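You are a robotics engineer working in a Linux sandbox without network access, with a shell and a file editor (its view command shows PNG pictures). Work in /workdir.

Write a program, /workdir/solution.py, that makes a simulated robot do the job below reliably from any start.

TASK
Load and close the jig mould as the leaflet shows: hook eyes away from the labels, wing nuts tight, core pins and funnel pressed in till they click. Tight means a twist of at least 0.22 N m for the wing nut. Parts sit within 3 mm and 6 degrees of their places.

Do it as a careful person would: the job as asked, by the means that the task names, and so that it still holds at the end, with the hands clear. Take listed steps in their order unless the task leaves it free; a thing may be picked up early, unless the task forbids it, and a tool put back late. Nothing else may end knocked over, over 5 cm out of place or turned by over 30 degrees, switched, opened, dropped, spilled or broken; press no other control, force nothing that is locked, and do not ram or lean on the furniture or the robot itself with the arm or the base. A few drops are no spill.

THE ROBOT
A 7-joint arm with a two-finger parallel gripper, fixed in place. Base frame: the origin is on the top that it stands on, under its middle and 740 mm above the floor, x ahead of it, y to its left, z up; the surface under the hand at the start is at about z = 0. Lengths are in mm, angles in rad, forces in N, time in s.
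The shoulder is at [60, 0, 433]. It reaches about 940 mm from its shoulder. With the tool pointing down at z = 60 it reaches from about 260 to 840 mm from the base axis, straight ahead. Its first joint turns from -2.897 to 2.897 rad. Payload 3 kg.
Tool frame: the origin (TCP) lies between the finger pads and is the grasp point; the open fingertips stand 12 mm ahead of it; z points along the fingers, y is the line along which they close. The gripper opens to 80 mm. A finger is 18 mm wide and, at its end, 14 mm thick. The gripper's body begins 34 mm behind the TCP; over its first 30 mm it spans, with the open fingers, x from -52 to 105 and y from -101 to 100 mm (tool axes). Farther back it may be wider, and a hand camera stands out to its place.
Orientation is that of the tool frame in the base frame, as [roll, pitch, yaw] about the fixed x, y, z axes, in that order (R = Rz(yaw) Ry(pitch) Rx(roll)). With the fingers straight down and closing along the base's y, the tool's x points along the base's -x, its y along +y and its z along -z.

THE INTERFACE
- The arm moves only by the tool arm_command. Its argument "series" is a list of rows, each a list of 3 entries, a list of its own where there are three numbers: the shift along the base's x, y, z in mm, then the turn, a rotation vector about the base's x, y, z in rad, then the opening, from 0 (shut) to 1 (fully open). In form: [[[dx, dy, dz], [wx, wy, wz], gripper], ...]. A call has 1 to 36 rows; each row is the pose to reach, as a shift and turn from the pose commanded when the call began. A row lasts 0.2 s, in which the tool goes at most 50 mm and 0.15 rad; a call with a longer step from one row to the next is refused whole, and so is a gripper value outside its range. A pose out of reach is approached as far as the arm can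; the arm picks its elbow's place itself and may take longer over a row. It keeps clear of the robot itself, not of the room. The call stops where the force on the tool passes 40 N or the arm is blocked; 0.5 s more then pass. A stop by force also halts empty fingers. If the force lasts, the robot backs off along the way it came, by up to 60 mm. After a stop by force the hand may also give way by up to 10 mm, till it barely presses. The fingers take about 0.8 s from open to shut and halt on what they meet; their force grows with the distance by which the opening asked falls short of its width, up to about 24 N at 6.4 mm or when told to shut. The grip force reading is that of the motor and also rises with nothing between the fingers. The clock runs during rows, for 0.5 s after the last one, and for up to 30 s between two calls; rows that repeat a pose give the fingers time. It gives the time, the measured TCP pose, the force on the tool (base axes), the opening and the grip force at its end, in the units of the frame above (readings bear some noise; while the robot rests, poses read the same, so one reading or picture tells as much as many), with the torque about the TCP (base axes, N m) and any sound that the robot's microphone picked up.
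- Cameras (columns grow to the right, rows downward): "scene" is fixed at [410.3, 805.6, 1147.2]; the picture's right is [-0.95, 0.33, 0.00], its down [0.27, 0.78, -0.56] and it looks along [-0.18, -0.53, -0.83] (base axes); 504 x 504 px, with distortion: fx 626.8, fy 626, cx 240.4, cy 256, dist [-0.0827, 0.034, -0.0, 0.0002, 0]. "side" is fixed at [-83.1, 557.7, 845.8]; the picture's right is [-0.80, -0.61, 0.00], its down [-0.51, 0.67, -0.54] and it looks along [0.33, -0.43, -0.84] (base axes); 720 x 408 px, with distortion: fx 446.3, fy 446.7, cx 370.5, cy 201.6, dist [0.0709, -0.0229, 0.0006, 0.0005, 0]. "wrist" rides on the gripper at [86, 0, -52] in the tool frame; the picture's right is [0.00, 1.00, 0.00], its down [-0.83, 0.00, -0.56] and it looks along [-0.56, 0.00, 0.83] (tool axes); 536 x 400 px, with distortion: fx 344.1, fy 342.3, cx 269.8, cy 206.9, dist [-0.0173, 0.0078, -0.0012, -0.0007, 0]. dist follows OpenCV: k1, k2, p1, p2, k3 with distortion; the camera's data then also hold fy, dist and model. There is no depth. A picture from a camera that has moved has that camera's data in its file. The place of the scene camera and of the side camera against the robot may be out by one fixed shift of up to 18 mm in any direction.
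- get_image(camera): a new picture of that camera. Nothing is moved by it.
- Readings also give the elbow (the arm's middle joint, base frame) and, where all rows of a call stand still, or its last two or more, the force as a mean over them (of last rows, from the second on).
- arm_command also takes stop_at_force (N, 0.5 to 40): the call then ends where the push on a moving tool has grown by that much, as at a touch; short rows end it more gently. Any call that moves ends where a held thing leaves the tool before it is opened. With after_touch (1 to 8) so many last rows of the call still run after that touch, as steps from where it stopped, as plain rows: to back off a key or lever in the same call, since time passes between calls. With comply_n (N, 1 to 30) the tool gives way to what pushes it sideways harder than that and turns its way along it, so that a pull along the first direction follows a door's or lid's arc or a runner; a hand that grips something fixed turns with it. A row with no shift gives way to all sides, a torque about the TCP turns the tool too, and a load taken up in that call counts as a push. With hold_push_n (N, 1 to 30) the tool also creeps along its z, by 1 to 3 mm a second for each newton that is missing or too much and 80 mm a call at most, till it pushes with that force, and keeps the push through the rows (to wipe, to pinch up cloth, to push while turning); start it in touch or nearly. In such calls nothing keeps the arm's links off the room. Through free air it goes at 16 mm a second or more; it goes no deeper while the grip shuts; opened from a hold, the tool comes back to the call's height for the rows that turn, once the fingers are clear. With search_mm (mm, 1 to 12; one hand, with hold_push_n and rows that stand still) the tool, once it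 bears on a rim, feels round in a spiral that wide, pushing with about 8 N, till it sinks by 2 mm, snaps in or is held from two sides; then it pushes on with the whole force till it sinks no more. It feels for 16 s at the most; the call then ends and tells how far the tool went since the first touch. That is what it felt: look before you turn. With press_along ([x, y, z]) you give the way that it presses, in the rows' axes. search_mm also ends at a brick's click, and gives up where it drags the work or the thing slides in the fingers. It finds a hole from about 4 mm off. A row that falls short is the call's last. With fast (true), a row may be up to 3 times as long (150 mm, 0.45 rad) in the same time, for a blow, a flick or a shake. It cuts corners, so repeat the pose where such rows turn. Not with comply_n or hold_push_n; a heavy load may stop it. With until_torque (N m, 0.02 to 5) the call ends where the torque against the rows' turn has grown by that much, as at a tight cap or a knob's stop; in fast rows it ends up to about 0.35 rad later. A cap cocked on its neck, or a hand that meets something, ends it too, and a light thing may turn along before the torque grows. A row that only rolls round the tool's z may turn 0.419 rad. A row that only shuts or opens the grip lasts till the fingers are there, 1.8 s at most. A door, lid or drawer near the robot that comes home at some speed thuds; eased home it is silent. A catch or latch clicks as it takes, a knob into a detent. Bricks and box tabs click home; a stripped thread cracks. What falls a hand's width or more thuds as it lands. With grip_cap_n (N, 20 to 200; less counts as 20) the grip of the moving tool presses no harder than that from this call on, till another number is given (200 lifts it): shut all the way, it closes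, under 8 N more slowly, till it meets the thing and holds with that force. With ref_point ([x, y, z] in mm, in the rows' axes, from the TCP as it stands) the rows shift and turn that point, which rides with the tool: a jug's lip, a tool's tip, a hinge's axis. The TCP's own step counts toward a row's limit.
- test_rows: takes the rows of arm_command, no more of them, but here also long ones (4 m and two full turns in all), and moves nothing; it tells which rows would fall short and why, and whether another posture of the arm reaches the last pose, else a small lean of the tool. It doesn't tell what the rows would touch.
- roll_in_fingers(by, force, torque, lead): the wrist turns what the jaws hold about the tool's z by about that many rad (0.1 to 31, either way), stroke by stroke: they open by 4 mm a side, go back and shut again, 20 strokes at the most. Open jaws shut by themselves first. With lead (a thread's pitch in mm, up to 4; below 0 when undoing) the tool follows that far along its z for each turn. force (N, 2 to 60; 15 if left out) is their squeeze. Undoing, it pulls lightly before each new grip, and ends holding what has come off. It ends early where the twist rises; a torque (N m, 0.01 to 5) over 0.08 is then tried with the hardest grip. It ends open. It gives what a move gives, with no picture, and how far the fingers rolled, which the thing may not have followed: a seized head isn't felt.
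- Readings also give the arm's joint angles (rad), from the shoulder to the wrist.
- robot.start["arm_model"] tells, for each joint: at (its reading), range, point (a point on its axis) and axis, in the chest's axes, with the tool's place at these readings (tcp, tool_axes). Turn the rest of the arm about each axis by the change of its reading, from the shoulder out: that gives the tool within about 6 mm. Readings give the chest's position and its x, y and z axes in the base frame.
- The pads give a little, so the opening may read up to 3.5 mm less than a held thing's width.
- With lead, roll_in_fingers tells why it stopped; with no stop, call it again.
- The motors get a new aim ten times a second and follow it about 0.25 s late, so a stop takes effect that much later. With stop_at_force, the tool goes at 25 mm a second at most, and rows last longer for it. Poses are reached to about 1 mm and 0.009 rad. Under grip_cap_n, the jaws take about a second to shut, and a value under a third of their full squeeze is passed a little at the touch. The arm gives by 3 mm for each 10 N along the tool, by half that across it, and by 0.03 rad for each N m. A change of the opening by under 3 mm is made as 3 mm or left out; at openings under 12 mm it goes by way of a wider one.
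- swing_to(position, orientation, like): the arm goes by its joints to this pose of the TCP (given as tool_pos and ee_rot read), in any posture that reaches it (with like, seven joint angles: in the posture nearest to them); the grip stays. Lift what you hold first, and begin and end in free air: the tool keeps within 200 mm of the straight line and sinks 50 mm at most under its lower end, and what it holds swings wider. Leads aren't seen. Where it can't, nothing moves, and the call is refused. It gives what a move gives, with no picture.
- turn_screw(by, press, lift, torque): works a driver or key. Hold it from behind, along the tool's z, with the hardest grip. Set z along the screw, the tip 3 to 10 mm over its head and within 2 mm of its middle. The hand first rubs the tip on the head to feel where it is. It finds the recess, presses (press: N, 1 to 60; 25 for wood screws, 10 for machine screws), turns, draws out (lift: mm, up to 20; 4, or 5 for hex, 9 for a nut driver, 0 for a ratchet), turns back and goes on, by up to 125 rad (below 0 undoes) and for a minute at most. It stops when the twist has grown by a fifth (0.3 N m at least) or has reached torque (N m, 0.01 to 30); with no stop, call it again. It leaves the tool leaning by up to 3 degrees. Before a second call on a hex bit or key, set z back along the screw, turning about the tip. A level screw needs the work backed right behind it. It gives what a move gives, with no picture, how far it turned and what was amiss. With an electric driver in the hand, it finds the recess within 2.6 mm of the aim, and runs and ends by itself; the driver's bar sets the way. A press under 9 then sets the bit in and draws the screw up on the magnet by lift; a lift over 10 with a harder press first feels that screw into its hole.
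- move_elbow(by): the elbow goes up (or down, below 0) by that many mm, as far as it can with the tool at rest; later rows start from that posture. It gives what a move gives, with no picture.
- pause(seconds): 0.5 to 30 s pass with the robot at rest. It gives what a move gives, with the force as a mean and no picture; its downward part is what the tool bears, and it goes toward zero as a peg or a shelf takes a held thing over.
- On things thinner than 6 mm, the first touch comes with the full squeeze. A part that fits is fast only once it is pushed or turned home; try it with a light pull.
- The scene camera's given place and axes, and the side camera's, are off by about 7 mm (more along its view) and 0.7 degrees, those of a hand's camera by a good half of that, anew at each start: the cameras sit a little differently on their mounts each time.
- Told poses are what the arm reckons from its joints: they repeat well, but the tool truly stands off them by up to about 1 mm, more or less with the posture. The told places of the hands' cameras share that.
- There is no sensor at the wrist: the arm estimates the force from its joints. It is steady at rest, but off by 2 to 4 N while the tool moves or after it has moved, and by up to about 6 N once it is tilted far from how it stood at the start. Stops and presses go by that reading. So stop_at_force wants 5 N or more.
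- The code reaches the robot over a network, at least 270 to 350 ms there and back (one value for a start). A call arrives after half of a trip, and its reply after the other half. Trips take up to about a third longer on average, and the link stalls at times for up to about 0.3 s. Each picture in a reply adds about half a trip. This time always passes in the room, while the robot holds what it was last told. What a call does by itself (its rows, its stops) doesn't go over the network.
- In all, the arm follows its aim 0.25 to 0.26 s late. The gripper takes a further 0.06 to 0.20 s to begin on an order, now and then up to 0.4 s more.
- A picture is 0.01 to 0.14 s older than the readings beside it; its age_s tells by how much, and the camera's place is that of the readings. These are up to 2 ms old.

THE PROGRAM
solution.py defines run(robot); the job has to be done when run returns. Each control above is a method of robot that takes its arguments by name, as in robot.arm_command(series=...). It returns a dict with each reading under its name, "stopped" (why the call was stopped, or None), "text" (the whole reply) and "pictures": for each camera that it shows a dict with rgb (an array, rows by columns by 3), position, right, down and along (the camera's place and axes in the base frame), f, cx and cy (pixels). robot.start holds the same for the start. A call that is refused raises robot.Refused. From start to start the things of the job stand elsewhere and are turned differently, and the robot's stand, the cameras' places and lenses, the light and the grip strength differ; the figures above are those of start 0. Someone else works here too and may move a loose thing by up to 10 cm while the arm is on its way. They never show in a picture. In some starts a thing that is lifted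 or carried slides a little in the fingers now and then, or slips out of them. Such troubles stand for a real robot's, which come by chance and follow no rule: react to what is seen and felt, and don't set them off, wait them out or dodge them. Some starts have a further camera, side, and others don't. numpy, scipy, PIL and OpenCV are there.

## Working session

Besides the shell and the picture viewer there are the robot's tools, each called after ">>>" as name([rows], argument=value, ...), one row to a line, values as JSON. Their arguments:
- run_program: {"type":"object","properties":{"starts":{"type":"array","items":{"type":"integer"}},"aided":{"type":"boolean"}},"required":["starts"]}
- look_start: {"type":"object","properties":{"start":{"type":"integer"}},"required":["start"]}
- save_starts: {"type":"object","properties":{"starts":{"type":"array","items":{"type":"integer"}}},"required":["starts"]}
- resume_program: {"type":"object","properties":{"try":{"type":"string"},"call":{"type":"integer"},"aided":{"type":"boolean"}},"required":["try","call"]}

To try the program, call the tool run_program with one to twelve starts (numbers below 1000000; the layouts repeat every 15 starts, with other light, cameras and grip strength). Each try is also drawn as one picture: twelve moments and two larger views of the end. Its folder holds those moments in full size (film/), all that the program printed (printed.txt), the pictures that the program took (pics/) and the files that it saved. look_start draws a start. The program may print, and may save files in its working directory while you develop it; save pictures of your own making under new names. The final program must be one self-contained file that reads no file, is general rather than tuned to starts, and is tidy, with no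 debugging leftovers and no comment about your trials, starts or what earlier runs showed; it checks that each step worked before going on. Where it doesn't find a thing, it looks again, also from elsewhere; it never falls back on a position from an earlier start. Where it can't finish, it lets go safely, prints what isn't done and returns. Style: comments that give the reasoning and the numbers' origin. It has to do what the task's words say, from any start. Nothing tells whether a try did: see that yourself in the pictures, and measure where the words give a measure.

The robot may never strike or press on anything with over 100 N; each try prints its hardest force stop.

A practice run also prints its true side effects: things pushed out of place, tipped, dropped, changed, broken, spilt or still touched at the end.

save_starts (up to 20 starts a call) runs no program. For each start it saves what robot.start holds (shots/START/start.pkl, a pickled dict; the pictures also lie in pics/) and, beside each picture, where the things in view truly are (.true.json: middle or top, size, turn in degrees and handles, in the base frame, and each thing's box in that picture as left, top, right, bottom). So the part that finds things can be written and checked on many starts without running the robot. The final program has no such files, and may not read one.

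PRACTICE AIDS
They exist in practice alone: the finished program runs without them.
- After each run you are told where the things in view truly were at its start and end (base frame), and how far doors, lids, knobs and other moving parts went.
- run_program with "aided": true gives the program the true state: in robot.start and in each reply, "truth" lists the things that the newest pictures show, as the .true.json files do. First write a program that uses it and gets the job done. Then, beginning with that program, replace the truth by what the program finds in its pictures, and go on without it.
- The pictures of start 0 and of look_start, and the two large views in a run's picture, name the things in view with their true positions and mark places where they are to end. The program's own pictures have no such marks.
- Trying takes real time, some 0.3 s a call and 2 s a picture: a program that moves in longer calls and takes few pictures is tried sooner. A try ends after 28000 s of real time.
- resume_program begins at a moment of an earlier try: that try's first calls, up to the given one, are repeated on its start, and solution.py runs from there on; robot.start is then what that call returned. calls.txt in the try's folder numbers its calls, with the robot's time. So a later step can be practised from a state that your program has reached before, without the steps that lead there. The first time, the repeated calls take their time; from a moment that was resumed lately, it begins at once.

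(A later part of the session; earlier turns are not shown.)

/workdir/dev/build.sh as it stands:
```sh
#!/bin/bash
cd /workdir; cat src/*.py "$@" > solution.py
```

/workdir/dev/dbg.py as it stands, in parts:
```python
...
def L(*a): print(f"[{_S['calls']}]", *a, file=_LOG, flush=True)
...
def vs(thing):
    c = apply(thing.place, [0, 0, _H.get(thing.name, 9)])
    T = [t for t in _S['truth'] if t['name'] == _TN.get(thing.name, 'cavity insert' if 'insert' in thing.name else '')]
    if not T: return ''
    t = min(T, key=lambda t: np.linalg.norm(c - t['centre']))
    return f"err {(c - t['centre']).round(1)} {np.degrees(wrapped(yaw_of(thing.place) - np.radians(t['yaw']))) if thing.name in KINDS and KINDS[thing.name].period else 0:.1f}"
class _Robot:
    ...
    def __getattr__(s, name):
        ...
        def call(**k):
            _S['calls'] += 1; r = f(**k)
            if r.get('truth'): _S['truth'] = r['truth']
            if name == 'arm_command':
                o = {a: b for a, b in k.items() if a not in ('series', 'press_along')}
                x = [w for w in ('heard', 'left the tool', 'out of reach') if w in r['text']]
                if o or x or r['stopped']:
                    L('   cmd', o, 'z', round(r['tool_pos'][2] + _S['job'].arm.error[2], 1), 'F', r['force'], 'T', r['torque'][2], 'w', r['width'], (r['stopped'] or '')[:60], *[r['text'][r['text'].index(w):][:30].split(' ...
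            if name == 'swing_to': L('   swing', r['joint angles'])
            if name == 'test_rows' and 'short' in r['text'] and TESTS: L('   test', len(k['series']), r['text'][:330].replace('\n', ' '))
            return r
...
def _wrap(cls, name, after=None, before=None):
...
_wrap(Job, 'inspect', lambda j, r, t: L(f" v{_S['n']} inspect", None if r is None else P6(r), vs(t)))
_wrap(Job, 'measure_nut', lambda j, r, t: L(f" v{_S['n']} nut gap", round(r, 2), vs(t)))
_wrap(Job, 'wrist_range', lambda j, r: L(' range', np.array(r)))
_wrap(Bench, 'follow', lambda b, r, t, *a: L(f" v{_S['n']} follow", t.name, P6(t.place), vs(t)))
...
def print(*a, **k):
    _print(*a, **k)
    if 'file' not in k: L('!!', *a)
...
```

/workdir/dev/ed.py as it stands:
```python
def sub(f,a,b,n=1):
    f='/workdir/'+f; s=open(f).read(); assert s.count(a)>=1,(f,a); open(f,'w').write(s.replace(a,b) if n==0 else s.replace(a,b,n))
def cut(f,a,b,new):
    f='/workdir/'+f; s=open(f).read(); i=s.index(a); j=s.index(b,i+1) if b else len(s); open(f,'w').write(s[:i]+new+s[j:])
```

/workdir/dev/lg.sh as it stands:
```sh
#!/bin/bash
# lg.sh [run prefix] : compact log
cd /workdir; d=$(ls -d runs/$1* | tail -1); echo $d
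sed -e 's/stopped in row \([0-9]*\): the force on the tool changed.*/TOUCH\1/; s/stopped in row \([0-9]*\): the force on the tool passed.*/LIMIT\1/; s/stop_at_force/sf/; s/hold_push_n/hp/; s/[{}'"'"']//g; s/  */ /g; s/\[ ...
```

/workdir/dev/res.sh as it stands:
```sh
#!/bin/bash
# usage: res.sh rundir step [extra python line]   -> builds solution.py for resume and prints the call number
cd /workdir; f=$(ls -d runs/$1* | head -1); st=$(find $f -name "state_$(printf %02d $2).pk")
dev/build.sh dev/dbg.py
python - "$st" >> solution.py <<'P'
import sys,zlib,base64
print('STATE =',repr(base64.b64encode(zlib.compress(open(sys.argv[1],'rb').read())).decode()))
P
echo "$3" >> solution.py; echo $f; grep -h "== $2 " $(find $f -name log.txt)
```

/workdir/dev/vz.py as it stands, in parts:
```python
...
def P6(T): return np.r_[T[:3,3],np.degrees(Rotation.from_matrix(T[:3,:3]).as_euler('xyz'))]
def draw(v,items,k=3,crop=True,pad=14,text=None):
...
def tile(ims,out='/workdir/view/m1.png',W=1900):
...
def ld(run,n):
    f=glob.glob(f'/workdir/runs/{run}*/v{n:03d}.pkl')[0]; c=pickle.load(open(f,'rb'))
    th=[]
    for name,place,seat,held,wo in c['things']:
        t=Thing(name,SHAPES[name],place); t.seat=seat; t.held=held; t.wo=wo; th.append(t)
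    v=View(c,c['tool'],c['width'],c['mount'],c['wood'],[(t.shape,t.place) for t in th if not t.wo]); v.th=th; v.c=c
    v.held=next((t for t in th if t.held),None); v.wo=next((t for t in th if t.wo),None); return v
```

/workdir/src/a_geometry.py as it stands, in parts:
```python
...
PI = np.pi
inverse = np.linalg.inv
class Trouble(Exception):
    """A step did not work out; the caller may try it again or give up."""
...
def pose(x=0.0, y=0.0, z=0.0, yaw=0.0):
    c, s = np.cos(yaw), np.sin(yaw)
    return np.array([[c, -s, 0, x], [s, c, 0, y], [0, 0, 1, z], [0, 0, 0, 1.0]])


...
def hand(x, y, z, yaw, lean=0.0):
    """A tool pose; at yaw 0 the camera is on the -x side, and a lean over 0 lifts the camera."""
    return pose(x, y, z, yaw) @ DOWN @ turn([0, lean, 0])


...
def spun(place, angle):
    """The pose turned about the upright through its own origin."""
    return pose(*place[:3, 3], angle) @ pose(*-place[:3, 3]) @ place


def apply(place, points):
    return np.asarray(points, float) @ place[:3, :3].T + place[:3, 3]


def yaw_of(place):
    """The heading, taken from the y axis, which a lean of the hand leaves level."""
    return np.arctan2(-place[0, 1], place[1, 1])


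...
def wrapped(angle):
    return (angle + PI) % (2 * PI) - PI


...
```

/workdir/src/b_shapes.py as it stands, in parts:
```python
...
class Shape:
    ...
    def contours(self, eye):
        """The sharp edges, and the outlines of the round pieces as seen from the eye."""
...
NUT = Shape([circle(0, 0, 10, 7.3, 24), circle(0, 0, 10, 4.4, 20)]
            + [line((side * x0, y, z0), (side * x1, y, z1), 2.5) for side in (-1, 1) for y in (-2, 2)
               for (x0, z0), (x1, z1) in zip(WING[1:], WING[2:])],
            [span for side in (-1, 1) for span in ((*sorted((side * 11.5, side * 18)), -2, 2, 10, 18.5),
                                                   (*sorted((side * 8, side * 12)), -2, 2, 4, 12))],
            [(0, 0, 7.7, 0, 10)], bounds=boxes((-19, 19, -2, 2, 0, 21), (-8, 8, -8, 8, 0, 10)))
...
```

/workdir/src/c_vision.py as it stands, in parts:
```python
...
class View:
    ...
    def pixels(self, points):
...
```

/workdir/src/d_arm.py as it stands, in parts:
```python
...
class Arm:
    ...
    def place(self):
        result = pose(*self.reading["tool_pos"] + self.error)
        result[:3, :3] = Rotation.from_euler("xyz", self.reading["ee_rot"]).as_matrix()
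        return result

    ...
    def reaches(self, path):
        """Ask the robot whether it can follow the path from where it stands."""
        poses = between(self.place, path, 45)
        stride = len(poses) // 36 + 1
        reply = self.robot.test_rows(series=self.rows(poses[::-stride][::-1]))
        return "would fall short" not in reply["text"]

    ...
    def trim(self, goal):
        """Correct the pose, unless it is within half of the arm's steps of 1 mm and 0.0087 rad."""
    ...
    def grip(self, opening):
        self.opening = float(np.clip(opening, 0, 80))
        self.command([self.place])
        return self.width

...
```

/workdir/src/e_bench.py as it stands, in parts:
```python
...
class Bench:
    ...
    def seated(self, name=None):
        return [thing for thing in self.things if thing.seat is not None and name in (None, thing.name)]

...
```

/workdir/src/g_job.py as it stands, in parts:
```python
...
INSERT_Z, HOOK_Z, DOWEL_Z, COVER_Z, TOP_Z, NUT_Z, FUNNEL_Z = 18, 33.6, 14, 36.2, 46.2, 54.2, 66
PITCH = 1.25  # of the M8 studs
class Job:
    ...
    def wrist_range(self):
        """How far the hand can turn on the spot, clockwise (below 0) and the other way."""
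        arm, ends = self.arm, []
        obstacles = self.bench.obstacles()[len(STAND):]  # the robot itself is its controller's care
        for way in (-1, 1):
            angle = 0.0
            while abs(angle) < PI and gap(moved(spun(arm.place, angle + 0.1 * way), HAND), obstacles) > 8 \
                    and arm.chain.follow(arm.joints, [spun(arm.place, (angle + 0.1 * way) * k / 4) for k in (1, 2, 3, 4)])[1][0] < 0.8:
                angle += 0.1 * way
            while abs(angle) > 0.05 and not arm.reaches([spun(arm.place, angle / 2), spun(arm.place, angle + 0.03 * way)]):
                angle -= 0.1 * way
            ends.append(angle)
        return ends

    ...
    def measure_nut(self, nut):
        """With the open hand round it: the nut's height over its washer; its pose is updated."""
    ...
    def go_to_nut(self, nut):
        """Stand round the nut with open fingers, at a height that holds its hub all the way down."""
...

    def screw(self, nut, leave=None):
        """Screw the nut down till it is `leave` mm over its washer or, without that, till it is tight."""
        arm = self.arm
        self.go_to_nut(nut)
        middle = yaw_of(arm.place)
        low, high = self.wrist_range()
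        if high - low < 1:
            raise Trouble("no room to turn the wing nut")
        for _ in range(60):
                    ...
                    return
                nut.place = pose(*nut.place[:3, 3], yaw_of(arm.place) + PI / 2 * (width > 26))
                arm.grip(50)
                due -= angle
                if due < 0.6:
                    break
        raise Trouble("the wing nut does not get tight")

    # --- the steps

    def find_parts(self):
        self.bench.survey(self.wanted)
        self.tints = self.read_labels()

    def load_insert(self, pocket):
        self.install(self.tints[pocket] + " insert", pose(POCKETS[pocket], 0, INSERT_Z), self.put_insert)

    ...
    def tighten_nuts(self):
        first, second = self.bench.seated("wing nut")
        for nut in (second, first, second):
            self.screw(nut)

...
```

```bash
cd /workdir; dev/lg.sh | grep -v -e swing -e 'cmd hp: 9' -e ' mould 0' -e 'measure .* True' | tail -n +92 | awk '/until_torque/ && !/stopped|TOUCH|LIMIT/ {printf "(w%s T%s) ", $NF, $(NF-2); next} {print}' | cut -c1-230
```

```text
[645] == 17 wing nut 2 t 1100.0 cpu 23 wall 847
[654] cmd sf: 7 z 15.3 F [0.1, -0.6, 3.4] T -0.19 w 34.1 
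[655] picked wing nut [0. 0. 14.5 180. 0. 180.] w 14.8 q [0.11 0.91 0.55 2.3 -1.55 0.42 -0.27]
[663] v118 held 0.57 [-1.1 0. 0.2 -0.1 -0. -0.4] err [-1.2 0.6 0.5] 180.0
[666] v119 held 0.66 [-1.3 0. 0.1 -0.1 -0.1 -0.7] err [-2.1 0.1 -0.1] -179.8
[668] v120 held 0.67 [-1.3 0. 0.1 -0. -0. -0.8] err [-1.8 0.5 0.5] -179.2
[670] v121 held 0.65 [-1.4 0. 0.2 0. -0. -0.8] err [-2.2 0.6 0.3] 179.9
[672] cmd sf: 6 z 76.2 F [0.2, -3.1, 2.7] T -0.17 w 14.0 TOUCH6
[673] cmd hp: 10 z 76.1 F [0.2, -4.0, 12.4] T -0.14 w 14.0 
[698] range [-1.1 0.5]
[700] cmd sf: 7 z 75.7 F [-2.7, -5.9, 1.0] T 0.08 w 14.0 TOUCH4
[701] == 18 tightening the wing nuts t 1154.1 cpu 27 wall 944
[710] cmd sf: 7 z 70.2 F [0.2, 0.5, 1.4] T -0.13 w 50.2 
[712] range [-3.1 3.2]
[713] v123 nut gap -0.26 err [0.3 0.9 0.2] 0.5
(w37.2 T-0.23) [721] cmd until_torque: 0.45 z 70.8 F [-1.2, -0.4, 2.4] T 0.11 w 13.8 stopped in row 6: the torque grew by the amount asked; the c
[722] cmd until_torque: 0.3 z 70.8 F [-0.1, 0.2, 0.6] T 0.05 w 14.0 stopped in row 3: the torque grew by the amount asked; the c
[724] v124 nut gap -1.15 err [0.2 0.8 -0.4] 179.6
[731] cmd sf: 7 z 70.2 F [-0.9, -0.3, 2.7] T 0.07 w 50.2 
[758] range [-1.2 0.4]
[759] v126 nut gap 7.18 err [0.2 -0.1 -0.5] -1.7
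(w19.5 T-0.08) (w19.2 T-0.1) (w19.2 T-0.01) (w19.2 T-0.1) [778] v127 nut gap 8.48 err [0.2 -0.1 0.8] 0.2
(w19.5 T-0.11) (w19.2 T-0.05) (w19.2 T0.01) (w19.2 T0.05) [798] v128 nut gap 8.39 err [0.2 -0.1 0.7] 0.5
[800] cmd z 69.9 F [-1.6, 0.1, 0.7] T -0.1 w 50.2 out of reach, approached as fa
(w19.2 T-0.04) (w19.2 T-0.08) (w19.2 T-0.05) (w19.2 T-0.04) [820] v129 nut gap 8.39 err [0.2 -0.1 0.7] -0.3
(w19.2 T-0.02) (w19.2 T-0.1) (w19.2 T0.0) (w19.2 T-0.1) [840] v130 nut gap 8.23 err [0.2 -0.1 0.6] -0.3
(w19.5 T-0.12) (w19.2 T0.0) (w19.2 T0.08) (w19.2 T-0.05) [859] v131 nut gap 8.28 err [0.2 -0.1 0.6] -0.8
(w19.5 T-0.03) (w19.2 T0.03) (w19.2 T-0.01) (w19.2 T0.04) [882] v132 nut gap 7.88 err [0.1 0.1 0.5] 0.7
(w19.2 T-0.12) (w19.2 T-0.15) (w19.2 T-0.23) (w19.2 T-0.14) [903] v133 nut gap 7.56 err [0.1 0.1 0.2] 0.7
(w19.2 T-0.06) (w19.2 T-0.05) (w19.2 T-0.07) (w19.2 T-0.2) [922] v134 nut gap 7.85 err [0.1 0.1 0.5] -0.9
(w19.2 T-0.07) (w19.2 T-0.1) (w19.2 T-0.09) (w19.2 T0.01) [939] v135 nut gap 7.69 err [0.1 0.1 0.3] -0.5
(w19.2 T-0.09) (w19.2 T-0.03) (w19.2 T-0.18) (w19.2 T0.13) [956] v136 nut gap 7.34 err [-0.1 0.2 0.1] 0.1
(w19.2 T0.01) (w19.2 T0.0) (w19.2 T0.12) (w14.0 T-0.06) [974] v137 nut gap 6.76 err [-0.1 0.2 -0.5] -179.2
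(w38.0 T-0.12) (w19.2 T-0.15) (w19.2 T0.02) (w19.2 T-0.06) [991] v138 nut gap 6.75 err [0.1 0.2 0.7] -179.7
(w19.2 T-0.08) (w19.2 T-0.22) (w14.0 T-0.07) (w35.6 T-0.15) [1011] v139 nut gap 6.3 err [0.1 1.2 0.2] 2.1
(w15.1 T-0.08) (w38.2 T-0.08) (w15.1 T0.06) (w38.2 T0.09) [1033] v140 nut gap 4.47 err [-0.9 0.2 0.4] -106.0
(w14.0 T-0.08) [1042] cmd until_torque: 0.45 z 71.6 F [0.3, -3.2, 1.6] T 0.02 w 14.0 stopped in row 3: the held thing left the tool; the commande left the tool; the 
(w14.0 T0.04) (w14.0 T0.01) (w35.4 T0.07) [1056] v141 nut gap 2.86 err [-1.5 -1. 0.5] 139.9
(w14.3 T0.03) [1065] cmd until_torque: 0.45 z 71.1 F [1.5, 1.3, 0.7] T -0.11 w 14.0 stopped in row 10: the torque grew by the amount asked; the 
(wfa Tapproached) (w35.4 T0.23) [1077] cmd until_torque: 0.45 z 71.1 F [-0.7, -1.5, 2.0] T -0.21 w 14.0 stopped in row 8: the torque grew by the amount asked; the c
[1078] cmd until_torque: 0.3 z 71.1 F [-0.5, -0.9, 0.0] T -0.23 w 14.0 stopped in row 3: the torque grew by the amount asked; the c
[1080] v142 nut gap 0.55 err [-0.4 0.2 0.3] 2.0
[1088] cmd sf: 7 z 72.0 F [1.2, -0.2, 0.4] T -0.01 w 50.2 
[1090] range [-3.2 3.1]
[1091] v144 nut gap -1.05 err [0.4 1.1 1.4] -179.7
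[1095] cmd until_torque: 0.45 z 72.6 F [1.9, 0.9, -0.2] T 0.0 w 13.8 stopped in row 5: the torque grew by the amount asked; the c
[1096] cmd until_torque: 0.3 z 72.6 F [0.3, 0.1, 3.4] T 0.15 w 14.0 stopped in row 3: the torque grew by the amount asked; the c
[1098] v145 nut gap -1.47 err [-0.2 1.6 0.5] 179.3
[1098] == 19 core pin 1 t 1776.3 cpu 36 wall 2418
[1109] cmd sf: 7 z 32.0 F [-1.7, 0.0, 1.8] T -0.03 w 28.1 
[1110] picked core pin [0. 0. 14. 180. 0. 135.] w 12.7 q [-0.72 0.66 -0.06 2.72 -0.17 -0.24 0.18]
[1116] v148 held 0.71 [0.9 -0.1 -0.5 0. -2. -0.] 
[1119] v149 held 0.67 [0.9 -0.1 -0.6 -0. -2.2 -0.] 
[1121] v150 held 0.66 [0.9 -0.1 -0.6 0. -2.3 -0.] 
[1122] cmd sf: 6 z 69.6 F [0.0, 1.1, 1.6] T 0.01 w 12.5 TOUCH7
[1123] cmd hp: 20, search_mm: 4 z 60.0 F [0.3, -1.6, 2.1] T -0.04 w 13.0 stopped in row 5: it sank and bears again, or is held from t heard: snap
[1123] let go at -0.8
[1129] cmd sf: 6 z 73.6 F [-0.6, -0.3, 2.4] T -0.13 w 0.0 TOUCH13
[1130] cmd hp: 20 z 73.5 F [1.7, -0.7, 21.7] T -0.13 w 0.0 
[1132] pushed 0.1 False
[1132] == 20 core pin 2 t 1842.3 cpu 39 wall 2511
[1142] cmd sf: 7 z 31.8 F [-0.3, 0.4, 0.9] T -0.17 w 28.1 
[1143] picked core pin [0. 0. 14. 180. 0. 135.] w 12.7 q [-0.81 0.67 -0.06 2.62 -0.24 -0.15 0.15]
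[1149] v153 held 0.75 [-0.6 0. -0.4 0. -0.5 -0.] 
[1152] v154 held 0.72 [-0.6 -0. -0.5 0. -0.8 0.] 
[1154] v155 held 0.77 [-0.5 -0.1 -0.6 0. -1.1 0.] 
[1156] v156 held 0.81 [-0.4 -0.1 -0.6 0. -1.4 0.] 
[1158] cmd sf: 6 z 70.6 F [-1.1, 0.6, 2.7] T -0.07 w 12.7 TOUCH7
[1159] cmd hp: 20, search_mm: 4 z 61.0 F [0.1, -0.3, 2.0] T -0.01 w 12.7 stopped in row 5: it sank and bears again, or is held from t heard: snap
[1159] let go at -1.6
[1165] cmd sf: 6 z 74.7 F [1.0, 0.1, 0.9] T 0.05 w 0.0 TOUCH12
[1166] cmd hp: 20 z 74.5 F [0.7, -1.1, 20.6] T 0.06 w 0.0 
[1168] pushed -0.7 False
[1168] == 21 core pin 3 t 1904.3 cpu 42 wall 2610
[1177] cmd sf: 7 z 31.4 F [-0.6, -0.1, 1.7] T -0.14 w 28.1 
[1178] picked core pin [0. 0. 14. 180. 0. -45.] w 12.7 q [-0.91 0.69 0.03 2.46 -2.17 0.02 -1.08]
[1183] v159 held 0.9 [-0.7 -0. -0.8 0. -0.6 0.] 
[1186] v160 held 0.86 [-0.6 -0.1 -0.9 0. -0.9 0.] 
[1188] v161 held 0.82 [0.5 -0.1 -1.6 -0. -2. 0.] 
[1190] v162 held 0.82 [0.4 -0.1 -1.5 -0. -1.9 0.] 
[1192] cmd sf: 6 z 70.9 F [0.5, -0.6, 1.8] T -0.05 w 12.7 TOUCH7
[1193] cmd hp: 20, search_mm: 4 z 61.8 F [0.2, -0.4, 1.5] T -0.08 w 12.7 stopped in row 5: it sank and bears again, or is held from t heard: snap
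[1193] let go at -0.3
[1199] cmd sf: 6 z 75.6 F [-0.8, 0.1, 1.0] T 0.03 w 0.0 TOUCH12
[1200] cmd hp: 20 z 75.4 F [1.4, 4.0, 20.2] T -0.02 w 0.0 
[1202] pushed -0.2 False
[1202] == 22 core pin 4 t 1955.3 cpu 44 wall 2705
[1212] cmd sf: 7 z 31.9 F [-0.8, -0.3, 1.0] T -0.03 w 28.1 
[1213] picked core pin [0. 0. 14. 180. 0. 157.5] w 12.5 q [-0.93 0.68 -0.03 2.52 -0.25 -0.06 -0.3]
[1219] v165 held 0.82 [-1.2 -0.1 0.8 0. 3.9 0.] 
[1222] v166 held 0.77 [-1.2 -0.1 0.7 0. 4. 0.] 
[1224] v167 held 0.84 [-1.1 -0.1 0.7 0. 4.2 0.] 
[1225] cmd sf: 6 z 69.2 F [0.7, 1.6, -0.4] T -0.01 w 12.7 TOUCH8
[1226] cmd hp: 20, search_mm: 4 z 64.5 F [-1.7, -0.8, 0.7] T -0.01 w 12.7 stopped in row 5: it sank and bears again, or is held from t heard: snap
[1226] let go at 1.2
[1232] cmd sf: 6 z 76.4 F [0.1, 0.4, 0.6] T 0.03 w 0.0 TOUCH11
[1233] cmd hp: 20 z 75.9 F [0.7, -1.0, 21.4] T 0.02 w 0.0 
[1235] pushed 1.2 False
[1235] == 23 the funnel t 2011.0 cpu 47 wall 2791
[1245] cmd sf: 7 z 35.6 F [-0.6, -1.3, 1.0] T -0.06 w 46.0 
[1246] picked funnel [0. 0. 17. 180. 0. 135.] w 29.4 q [-0.81 0.68 0.01 2.48 -0.14 -0.01 0.12]
[1252] v170 held 0.98 [0.2 -0. 0.3 0.3 -0.4 -0.] 
[1255] v171 held 0.97 [0.3 -0. 0.2 0.4 -0.4 -0.] 
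[1257] v172 held 0.97 [0.5 -0. 0.1 0.5 -0.3 -0.] 
[1258] cmd sf: 6 z 88.1 F [-1.3, -0.6, 2.5] T 0.11 w 29.4 TOUCH11
[1259] cmd hp: 20, search_mm: 4 z 86.7 F [-0.2, 0.7, 1.0] T -0.11 w 29.4 stopped in row 5: it sank and bears again, or is held from t heard: snap
[1259] let go at 1.3
[1265] cmd sf: 6 z 101.8 F [-0.3, -1.3, 2.8] T 0.07 w 12.2 TOUCH11
[1266] cmd hp: 20 z 101.7 F [0.7, -2.0, 19.8] T 0.07 w 12.2 
[1268] pushed 1.4 False
[1268] == 24 clearing the hand t 2068.2 cpu 49 wall 2869
[1268] !! The mould is loaded and closed.
```

```bash
cd /workdir; dev/build.sh; cd dev; python - <<'E'
from vz import *
ims=[]
for n in list(range(125,133))+[137,139,140,141]:
    v=ld('040',n); T=[t for t in v.c['truth'] if t['name']=='wing nut' and t['centre'][1]<0]
    print(n,P6(v.tool).round(1),v.opening,[(t['centre'],t['yaw'],t.get('tilt')) for t in T])
    if n in (126,128,140,141): ims.append(draw(v,[(NUT,v.wo.place)],k=2,pad=70,text=str(n)))
for n in (93,95,107,118):
    v=ld('040',n); t=v.held; ims.append(draw(v,[(t.shape,t.place)],k=3,pad=25,text=str(n)))
tile(ims,W=1800)
E
sed -n 760,780p ../runs/040_start15/calls.txt | tr '\n' ';'
```

```text
125 [226.  -44.1 114.9 180.    0.   -0.1] 50.2 [([224.0, -45.0, 72.0], -34.0, 0)]
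126 [225.4 -43.8  70.1 180.    0.   -0.1] 50.2 [([224.0, -45.0, 72.0], -34.0, 0)]
127 [224.6 -45.2  70.  179.9  -0.2 -69.1] 50.2 [([224.0, -45.0, 72.0], -31.0, 0)]
128 [ 222.8  -42.9   70.1 -179.9    0.3  -68.8] 50.2 [([224.0, -45.0, 72.0], -33.0, 0)]
129 [224.1 -44.1  69.7 179.9   0.  -68.9] 50.2 [([224.0, -45.0, 72.0], -30.0, 0)]
130 [ 224.9  -45.2   70.3 -179.9    0.1  -68.8] 50.2 [([224.0, -45.0, 72.0], -30.0, 0)]
131 [ 224.8  -45.2   70.  -180.     0.1  -68.6] 50.2 [([224.0, -45.0, 72.0], -30.0, 0)]
132 [224.7 -45.   71.8 179.7  -0.4 -68.7] 50.2 [([224.0, -45.0, 72.0], -30.0, 0)]
137 [224.3 -44.8  71.3 179.8  -0.  -68.7] 50.2 [([224.0, -45.0, 72.0], -92.0, 0)]
139 [ 223.2  -44.    71.3 -179.9    0.2  -68.7] 49.7 [([224.0, -46.0, 71.0], -3.0, 0)]
140 [226.1 -46.8  71.4 179.6  -0.2 -68.5] 50.2 [([225.0, -45.0, 69.0], 20.0, 0)]
141 [223.5 -44.2  71.3 179.8   0.3 -68.6] 50.4 [([225.0, -45.0, 69.0], 179.0, 0)]
760 1216.1 s arm_command;761 1217.3 s arm_command;762 1218.9 s arm_command;763 1220.5 s arm_command;764 1221.9 s arm_command;765 1222.9 s arm_command;766 1224.5 s arm_command;767 1226.4 s arm_command;768 1229.4 s arm_command;769 1230.9 s arm_command;770 1232.5 s arm_command;771 1233.9 s arm_command;772 1237.0 s arm_command;773 1238.4 s arm_command;774 1240.2 s arm_command;775 1241.6 s arm_command;776 1244.7 s arm_command;777 1246.1 s arm_command;778 1246.4 s get_image;779 1248.1 s arm_command;780 1250.0 s arm_command;
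```

View /workdir/view/m1.png

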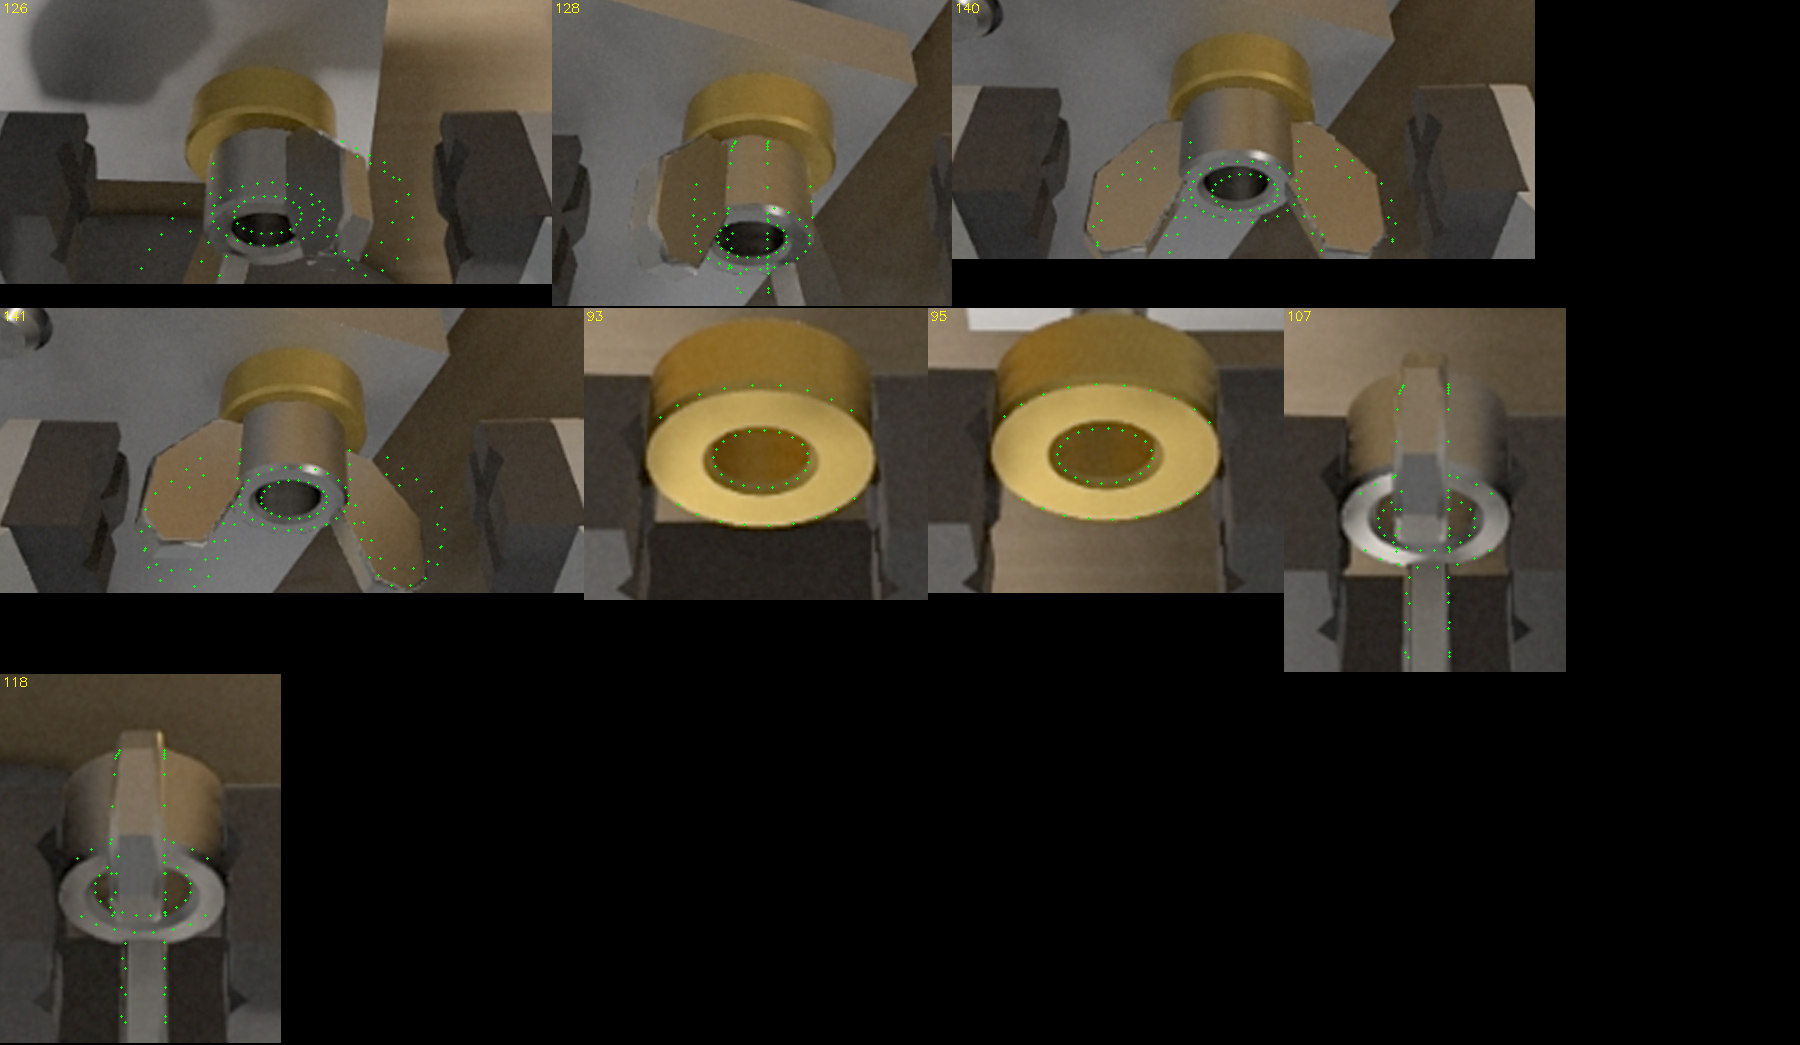

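```bash
cd /workdir/dev; python - <<'E'
from ed import *
cut('src/g_job.py','    def screw(self, nut','    # --- the steps','''    def take_nut(self, nut, low, high):
        """Turn the open hand back, square to the wings, and shut it. Gives how far it can then turn on."""
        arm = self.arm
        now = (low + high) / 2 + wrapped(yaw_of(arm.place) - (low + high) / 2)
        # The pads hold the hub or the wings' tips; up to 0.3 rad off they square the nut themselves.
        start = min(high, high + 0.3 - (high + 0.3 - yaw_of(nut.place)) % (PI / 2))
        self.twist(start - now, 0.4)
        arm.trim(hand(*nut.place[:2, 3], self.bench.mould.place[2, 3] + NUT_Z + 16, yaw_of(arm.place)))
        arm.grip(0)
        return start - low

    def leave_nut(self, nut):
        """Open the hand. Gives the twist that it bore till then: the reading's error stays while the arm rests."""
        arm = self.arm
        nut.place = pose(*nut.place[:3, 3], yaw_of(arm.place) + PI / 2 * (arm.width > 26))
        twist = arm.reading["torque"][2]
        arm.grip(50)
        return twist - arm.reading["torque"][2]

    def screw(self, nut, leave=None):
        """Screw the nut down till it is `leave` mm over its washer or, without that, till it is tight."""
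        arm = self.arm
        self.go_to_nut(nut)
        low, high = yaw_of(arm.place) + np.array(self.wrist_range())
        if high - low < 1:
            raise Trouble("no room to turn the wing nut")
        for _ in range(20):
            due = (self.measure_nut(nut) - (leave or 0.5)) * 2 * PI / PITCH
            if due < 0.6:
                break
            for _ in range(5):
                angle = min(self.take_nut(nut, low, high), due, 5)
                stopped = self.twist(-angle, 0.3, until_torque=0.45)
                self.leave_nut(nut)
                due -= angle
                if due < 0.6 or stopped:
                    break
        if leave is not None:
            return
        for _ in range(12):
            room = self.take_nut(nut, low, high)
            first = arm.reading["torque"][2]
            while room > 0.1 and arm.reading["torque"][2] - first < 0.6:
                self.twist(-min(room, 0.2), 0.1)
                room -= 0.2
                print("      step", round(room, 1), round(np.degrees(yaw_of(arm.place))), arm.width, arm.reading["torque"][2], arm.reading["force"], file=_LOG, flush=True)
            borne = self.leave_nut(nut)
            self.measure_nut(nut)
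            if borne > 0.4:
                return
        raise Trouble("the wing nut does not get tight")

''')
sub('src/g_job.py','''        first, second = self.bench.seated("wing nut")
''','''        first, second = sorted(self.bench.seated("wing nut"), key=lambda nut: nut.seat[0, 3])
''')
sub('src/g_job.py','''            while abs(angle) > 0.05 and not arm.reaches([spun(arm.place, angle / 2), spun(arm.place, angle + 0.03 * way)]):
                angle -= 0.1 * way
            ends.append(angle)
''','''            good, bad = 0.0, angle + 0.1 * way
            while abs(bad - good) > 0.11:
                if arm.reaches([spun(arm.place, angle / 2), spun(arm.place, angle + 0.06 * way)]):
                    good = angle
                else:
                    bad = angle
                angle = (good + bad) / 2
            ends.append(good)
''')
sub('dev/dbg.py',"_wrap(Job, 'wrist_range'","""_wrap(Job, 'leave_nut', lambda j, r, t: L(f" borne {r:.2f} w {_S['w']}"), lambda j, t: _S.update(w=j.arm.width))
_wrap(Job, 'wrist_range'""")
sub('dev/dbg.py','''nut gap", round(r, 2), vs(t))''','''nut gap", round(r, 2), round(np.degrees(yaw_of(t.place))), vs(t))''')
sub('dev/dbg.py',"if o or x or r['stopped']:","if o.keys() - {'until_torque'} or x or r['stopped']:")
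E
./res.sh 040 18 'TESTS=False; STOP=19'
```

```text
runs/040_start15
[701] == 18 tightening the wing nuts t 1154.1 cpu 27 wall 944
```

>>> resume_program(try="runs/040_start15", call=701, aided=true)

```text
start 15: the program ran to its end; ended at 1512 s after 267 calls; force stops 1, the hardest at 40 N; side effects: none; picture: runs/041_start15/film.png
truly, at the start (base frame, mm): mould base middle [245.0, 65.0, 32.0], turned -90.0 degrees; cavity insert middle [176.0, 350.0, 9.0], turned -70.0 degrees; heavy jig hook middle [206.0, -156.0, 19.0], turned -107.0 degrees; cavity insert middle [388.0, 281.0, 9.0], turned -69.0 degrees; heavy jig hook middle [192.0, -202.0, 19.0], turned -107.0 degrees; cavity insert middle [433.0, 347.0, 9.0], turned -102.0 degrees; heavy jig hook middle [178.0, -248.0, 19.0], turned -107.0 degrees; cavity insert middle [162.0, 242.0, 9.0], turned -67.0 degrees; heavy jig hook middle [165.0, -294.0, 19.0], turned -107.0 degrees; dowel pin middle [358.0, -174.0, 27.0], turned -85.0 degrees; dowel pin middle [361.0, -222.0, 27.0], turned -85.0 degrees; mould cover middle [421.0, 62.0, 16.0], turned -87.0 degrees; thick washer middle [190.0, 421.0, 4.0], turned -96.0 degrees; thick washer middle [256.0, 437.0, 4.0], turned -118.0 degrees; wing nut middle [314.0, 334.0, 11.0], turned -49.0 degrees; wing nut middle [335.0, 413.0, 11.0], turned -106.0 degrees
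truly, at the end (base frame, mm): mould base middle [246.0, 66.0, 32.0], turned -89.0 degrees; cavity insert middle [245.0, 139.0, 27.0], turned -89.0 degrees; heavy jig hook middle [244.0, -5.0, 35.0], turned -89.0 degrees; cavity insert middle [246.0, 91.0, 27.0], turned -89.0 degrees; heavy jig hook middle [242.0, 138.0, 35.0], turned -88.0 degrees; cavity insert middle [247.0, 42.0, 27.0], turned -88.0 degrees; heavy jig hook middle [242.0, 90.0, 35.0], turned -89.0 degrees; cavity insert middle [248.0, -5.0, 27.0], turned -89.0 degrees; heavy jig hook middle [244.0, 42.0, 35.0], turned -89.0 degrees; dowel pin middle [272.0, -46.0, 34.0], turned 128.0 degrees; dowel pin middle [268.0, 179.0, 34.0], turned 147.0 degrees; mould cover middle [246.0, 67.0, 52.0], turned -89.0 degrees; thick washer middle [229.0, -47.0, 50.0], turned 25.0 degrees; thick washer middle [224.0, 179.0, 50.0], turned -8.0 degrees; wing nut middle [228.0, -47.0, 64.0], turned -40.0 degrees; wing nut middle [224.0, 179.0, 65.0], turned 37.0 degrees
Stopped: the wing nut does not get tight. Not done: tightening the wing nuts.
```

```bash
cd /workdir; dev/lg.sh | grep -v -e swing -e ' mould 0' | awk '/borne/ {printf "(%s w%s) ", $3, $5; next} {print}' | cut -c1-200
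```

```text
runs/041_start15
[701] == 18 tightening the wing nuts t 1154.1 cpu 0 wall 708
[703] cmd sf: 7 z 70.6 F [0.7, -0.2, 1.1] T 0.0 w 50.2 
[714] range [-0.14 1.38]
[715] v122 nut gap 6.88 -34 err [-0.1 1.1 0.1] -0.0
(0.03 w15.1) (0.03 w38.2) (-0.01 w15.1) (-0.03 w38.2) (0.03 w14.3) [741] v123 nut gap 5.51 -46 err [-1.1 0.7 0.5] 0.4
(-0.04 w15.1) [750] cmd until_torque: 0.45 z 69.8 F [4.8, 1.2, 0.3] T -0.14 w 38.2 out of reach, approached as fa
(0.02 w38.2) (0.03 w14.3) [757] cmd z 69.5 F [-0.8, -0.6, 2.2] T -0.12 w 50.2 out of reach, approached as fa
[760] cmd until_torque: 0.45 z 70.6 F [0.5, -0.7, 0.7] T -0.05 w 14.0 out of reach, approached as fa
(0.03 w14.0) [763] cmd z 70.7 F [0.5, 0.4, 1.5] T -0.18 w 14.3 stopped in row 1: the held thing left the tool; the commande left the tool; the commanded p
(-0.01 w14.0) [766] v124 nut gap 4.41 -90 err [-0.5 1.2 -0.6] -178.7
(0.02 w38.0) (0.02 w15.1) (0.00 w38.2) (-0.01 w14.0) [790] cmd until_torque: 0.45 z 70.2 F [7.3, 3.8, 2.1] T -0.05 w 14.0 out of reach, approached as fa
(0.00 w14.0) [792] v125 nut gap 3.79 -76 err [-0.2 1.1 0.8] -179.5
(-0.09 w38.0) (0.04 w14.8) (-0.09 w36.9) (0.09 w14.0) [816] cmd until_torque: 0.45 z 69.9 F [0.5, 0.8, 0.2] T 0.0 w 14.0 stopped in row 2: the held thing left the tool; the commande left the tool; the
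(0.01 w14.0) [818] v126 nut gap 2.62 -25 err [-0.4 1.3 0.7] 179.2
(-0.03 w14.8) (0.07 w36.9) (-0.03 w14.8) [836] cmd until_torque: 0.45 z 70.0 F [0.3, -3.2, 2.1] T -0.07 w 36.7 out of reach, approached as fa
(0.03 w36.7) (0.01 w14.0) [843] v127 nut gap 1.3 -43 err [-0.7 0.8 0.4] -179.4
(0.07 w15.1) (0.11 w36.9) (0.01 w14.8) [859] v128 nut gap 1.62 -60 err [-0.8 0.5 1.6] 0.7
(0.13 w36.7) (0.03 w14.0) (0.16 w14.0) (0.26 w14.3) [880] v129 nut gap -0.13 -9 err [-0. 0.5 0.9] 0.5
 step 0.8 159 14.6 -0.1 [0.1, 0.2, -1.2]
 step 0.6 148 14.0 -0.11 [-0.3, 0.0, -0.3]
 step 0.4 137 14.0 0.19 [-1.1, -0.2, 1.7]
 step 0.2 125 14.3 0.0 [0.2, 0.0, 1.7]
 step -0.0 114 14.3 0.23 [-1.2, 0.1, 2.4]
(0.32 w14.3) [890] v130 nut gap -0.41 -37 err [-0.6 0.4 0.6] -0.1
 step 0.3 132 14.6 -0.19 [-1.2, -2.7, 3.4]
 step 0.1 120 14.0 0.19 [0.2, -0.7, 0.6]
 step -0.1 114 14.3 0.26 [0.6, -0.8, 0.1]
(0.36 w14.3) [898] v131 nut gap -0.42 -40 err [-0.1 0.1 0.8] 0.4
 step 0.3 129 14.3 -0.12 [-1.2, -0.7, 0.2]
 step 0.1 118 13.8 0.06 [0.3, -0.5, 1.6]
(0.15 w13.8) [905] v132 nut gap -0.67 -39 err [-0. 0.5 0.5] 0.7
 step 0.3 130 14.8 -0.03 [0.3, -1.8, 2.7]
 step 0.1 118 14.0 0.0 [-0.7, -1.0, 1.4]
(0.17 w14.0) [912] v133 nut gap -0.55 -40 err [-0.3 0.6 0.3] 0.4
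 step 0.3 129 14.3 -0.25 [0.7, 0.8, 0.3]
 step 0.1 118 13.8 0.02 [0.1, -0.6, 1.1]
(0.27 w13.8) [919] v134 nut gap -0.5 -39 err [-0.2 0.6 0.4] 0.5
 step 0.3 129 14.8 -0.06 [-0.2, -1.5, 1.6]
 step 0.1 120 14.0 0.07 [1.7, -0.2, -0.3]
(0.15 w14.0) [926] v135 nut gap -0.36 -39 err [-0.1 0.6 0.6] 0.6
 step 0.3 129 14.3 -0.1 [1.2, 0.1, 0.7]
 step 0.1 118 13.8 0.1 [-0.8, -0.7, -0.7]
(0.17 w13.8) [933] v136 nut gap -0.56 -39 err [-0.2 0.6 0.5] 0.7
 step 0.3 129 14.6 0.03 [-1.2, -1.5, 4.1]
 step 0.1 118 14.0 -0.03 [1.4, -0.3, 1.4]
(0.14 w14.0) [940] v137 nut gap -0.63 -39 err [-0.1 0.6 0.3] 0.8
 step 0.3 129 14.3 -0.26 [-0.8, -4.4, 0.5]
 step 0.1 118 13.8 0.06 [0.1, -1.6, 0.7]
(0.17 w13.8) [947] v138 nut gap -0.45 -39 err [-0.1 0.7 0.5] 0.5
 step 0.3 129 14.6 -0.09 [1.6, 4.1, -0.3]
 step 0.1 118 14.0 0.13 [3.2, 1.7, 1.3]
(0.18 w14.0) [954] v139 nut gap -0.53 -40 err [-0.4 0.6 0.5] 0.4
 step 0.3 129 14.6 -0.01 [-1.5, -0.9, 2.0]
 step 0.1 118 14.0 0.16 [-0.9, -0.5, 0.8]
(0.09 w14.0) [961] v140 nut gap -0.69 -40 err [-0.2 0.7 0.2] 0.3
 step 0.3 129 14.6 -0.07 [-2.7, -1.8, 1.5]
 step 0.1 118 14.0 0.01 [-0.8, 0.2, -0.2]
(0.20 w14.0) [968] v141 nut gap -0.86 -39 err [0. 0.6 -0.] 0.9
[968] !! Stopped: the wing nut does not get tight. Not done: tightening the wing nuts.
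```

```bash
cd /workdir; dev/build.sh; cd dev; python - <<'E'
from vz import *
ims=[]
for n in (76,82,93,100,107,148,159,170):
    v=ld('040',n); t=v.held
    e=t.shape.contours(apply(inverse(t.place),v.camera[:3,3]))
    im=draw(v,[(t.shape,t.place)],k=4,crop=False)
    c=v.pixels(apply(v.tool,[[0,0,14.]]))[0]*4
    im=im[int(c[1])-250:int(c[1])+260,int(c[0])-200:int(c[0])+200].copy(); cv2.putText(im,str(n),(2,12),0,.5,(0,255,255)); ims.append(im)
tile(ims,W=1600)
E
```

```text
(no output)
```

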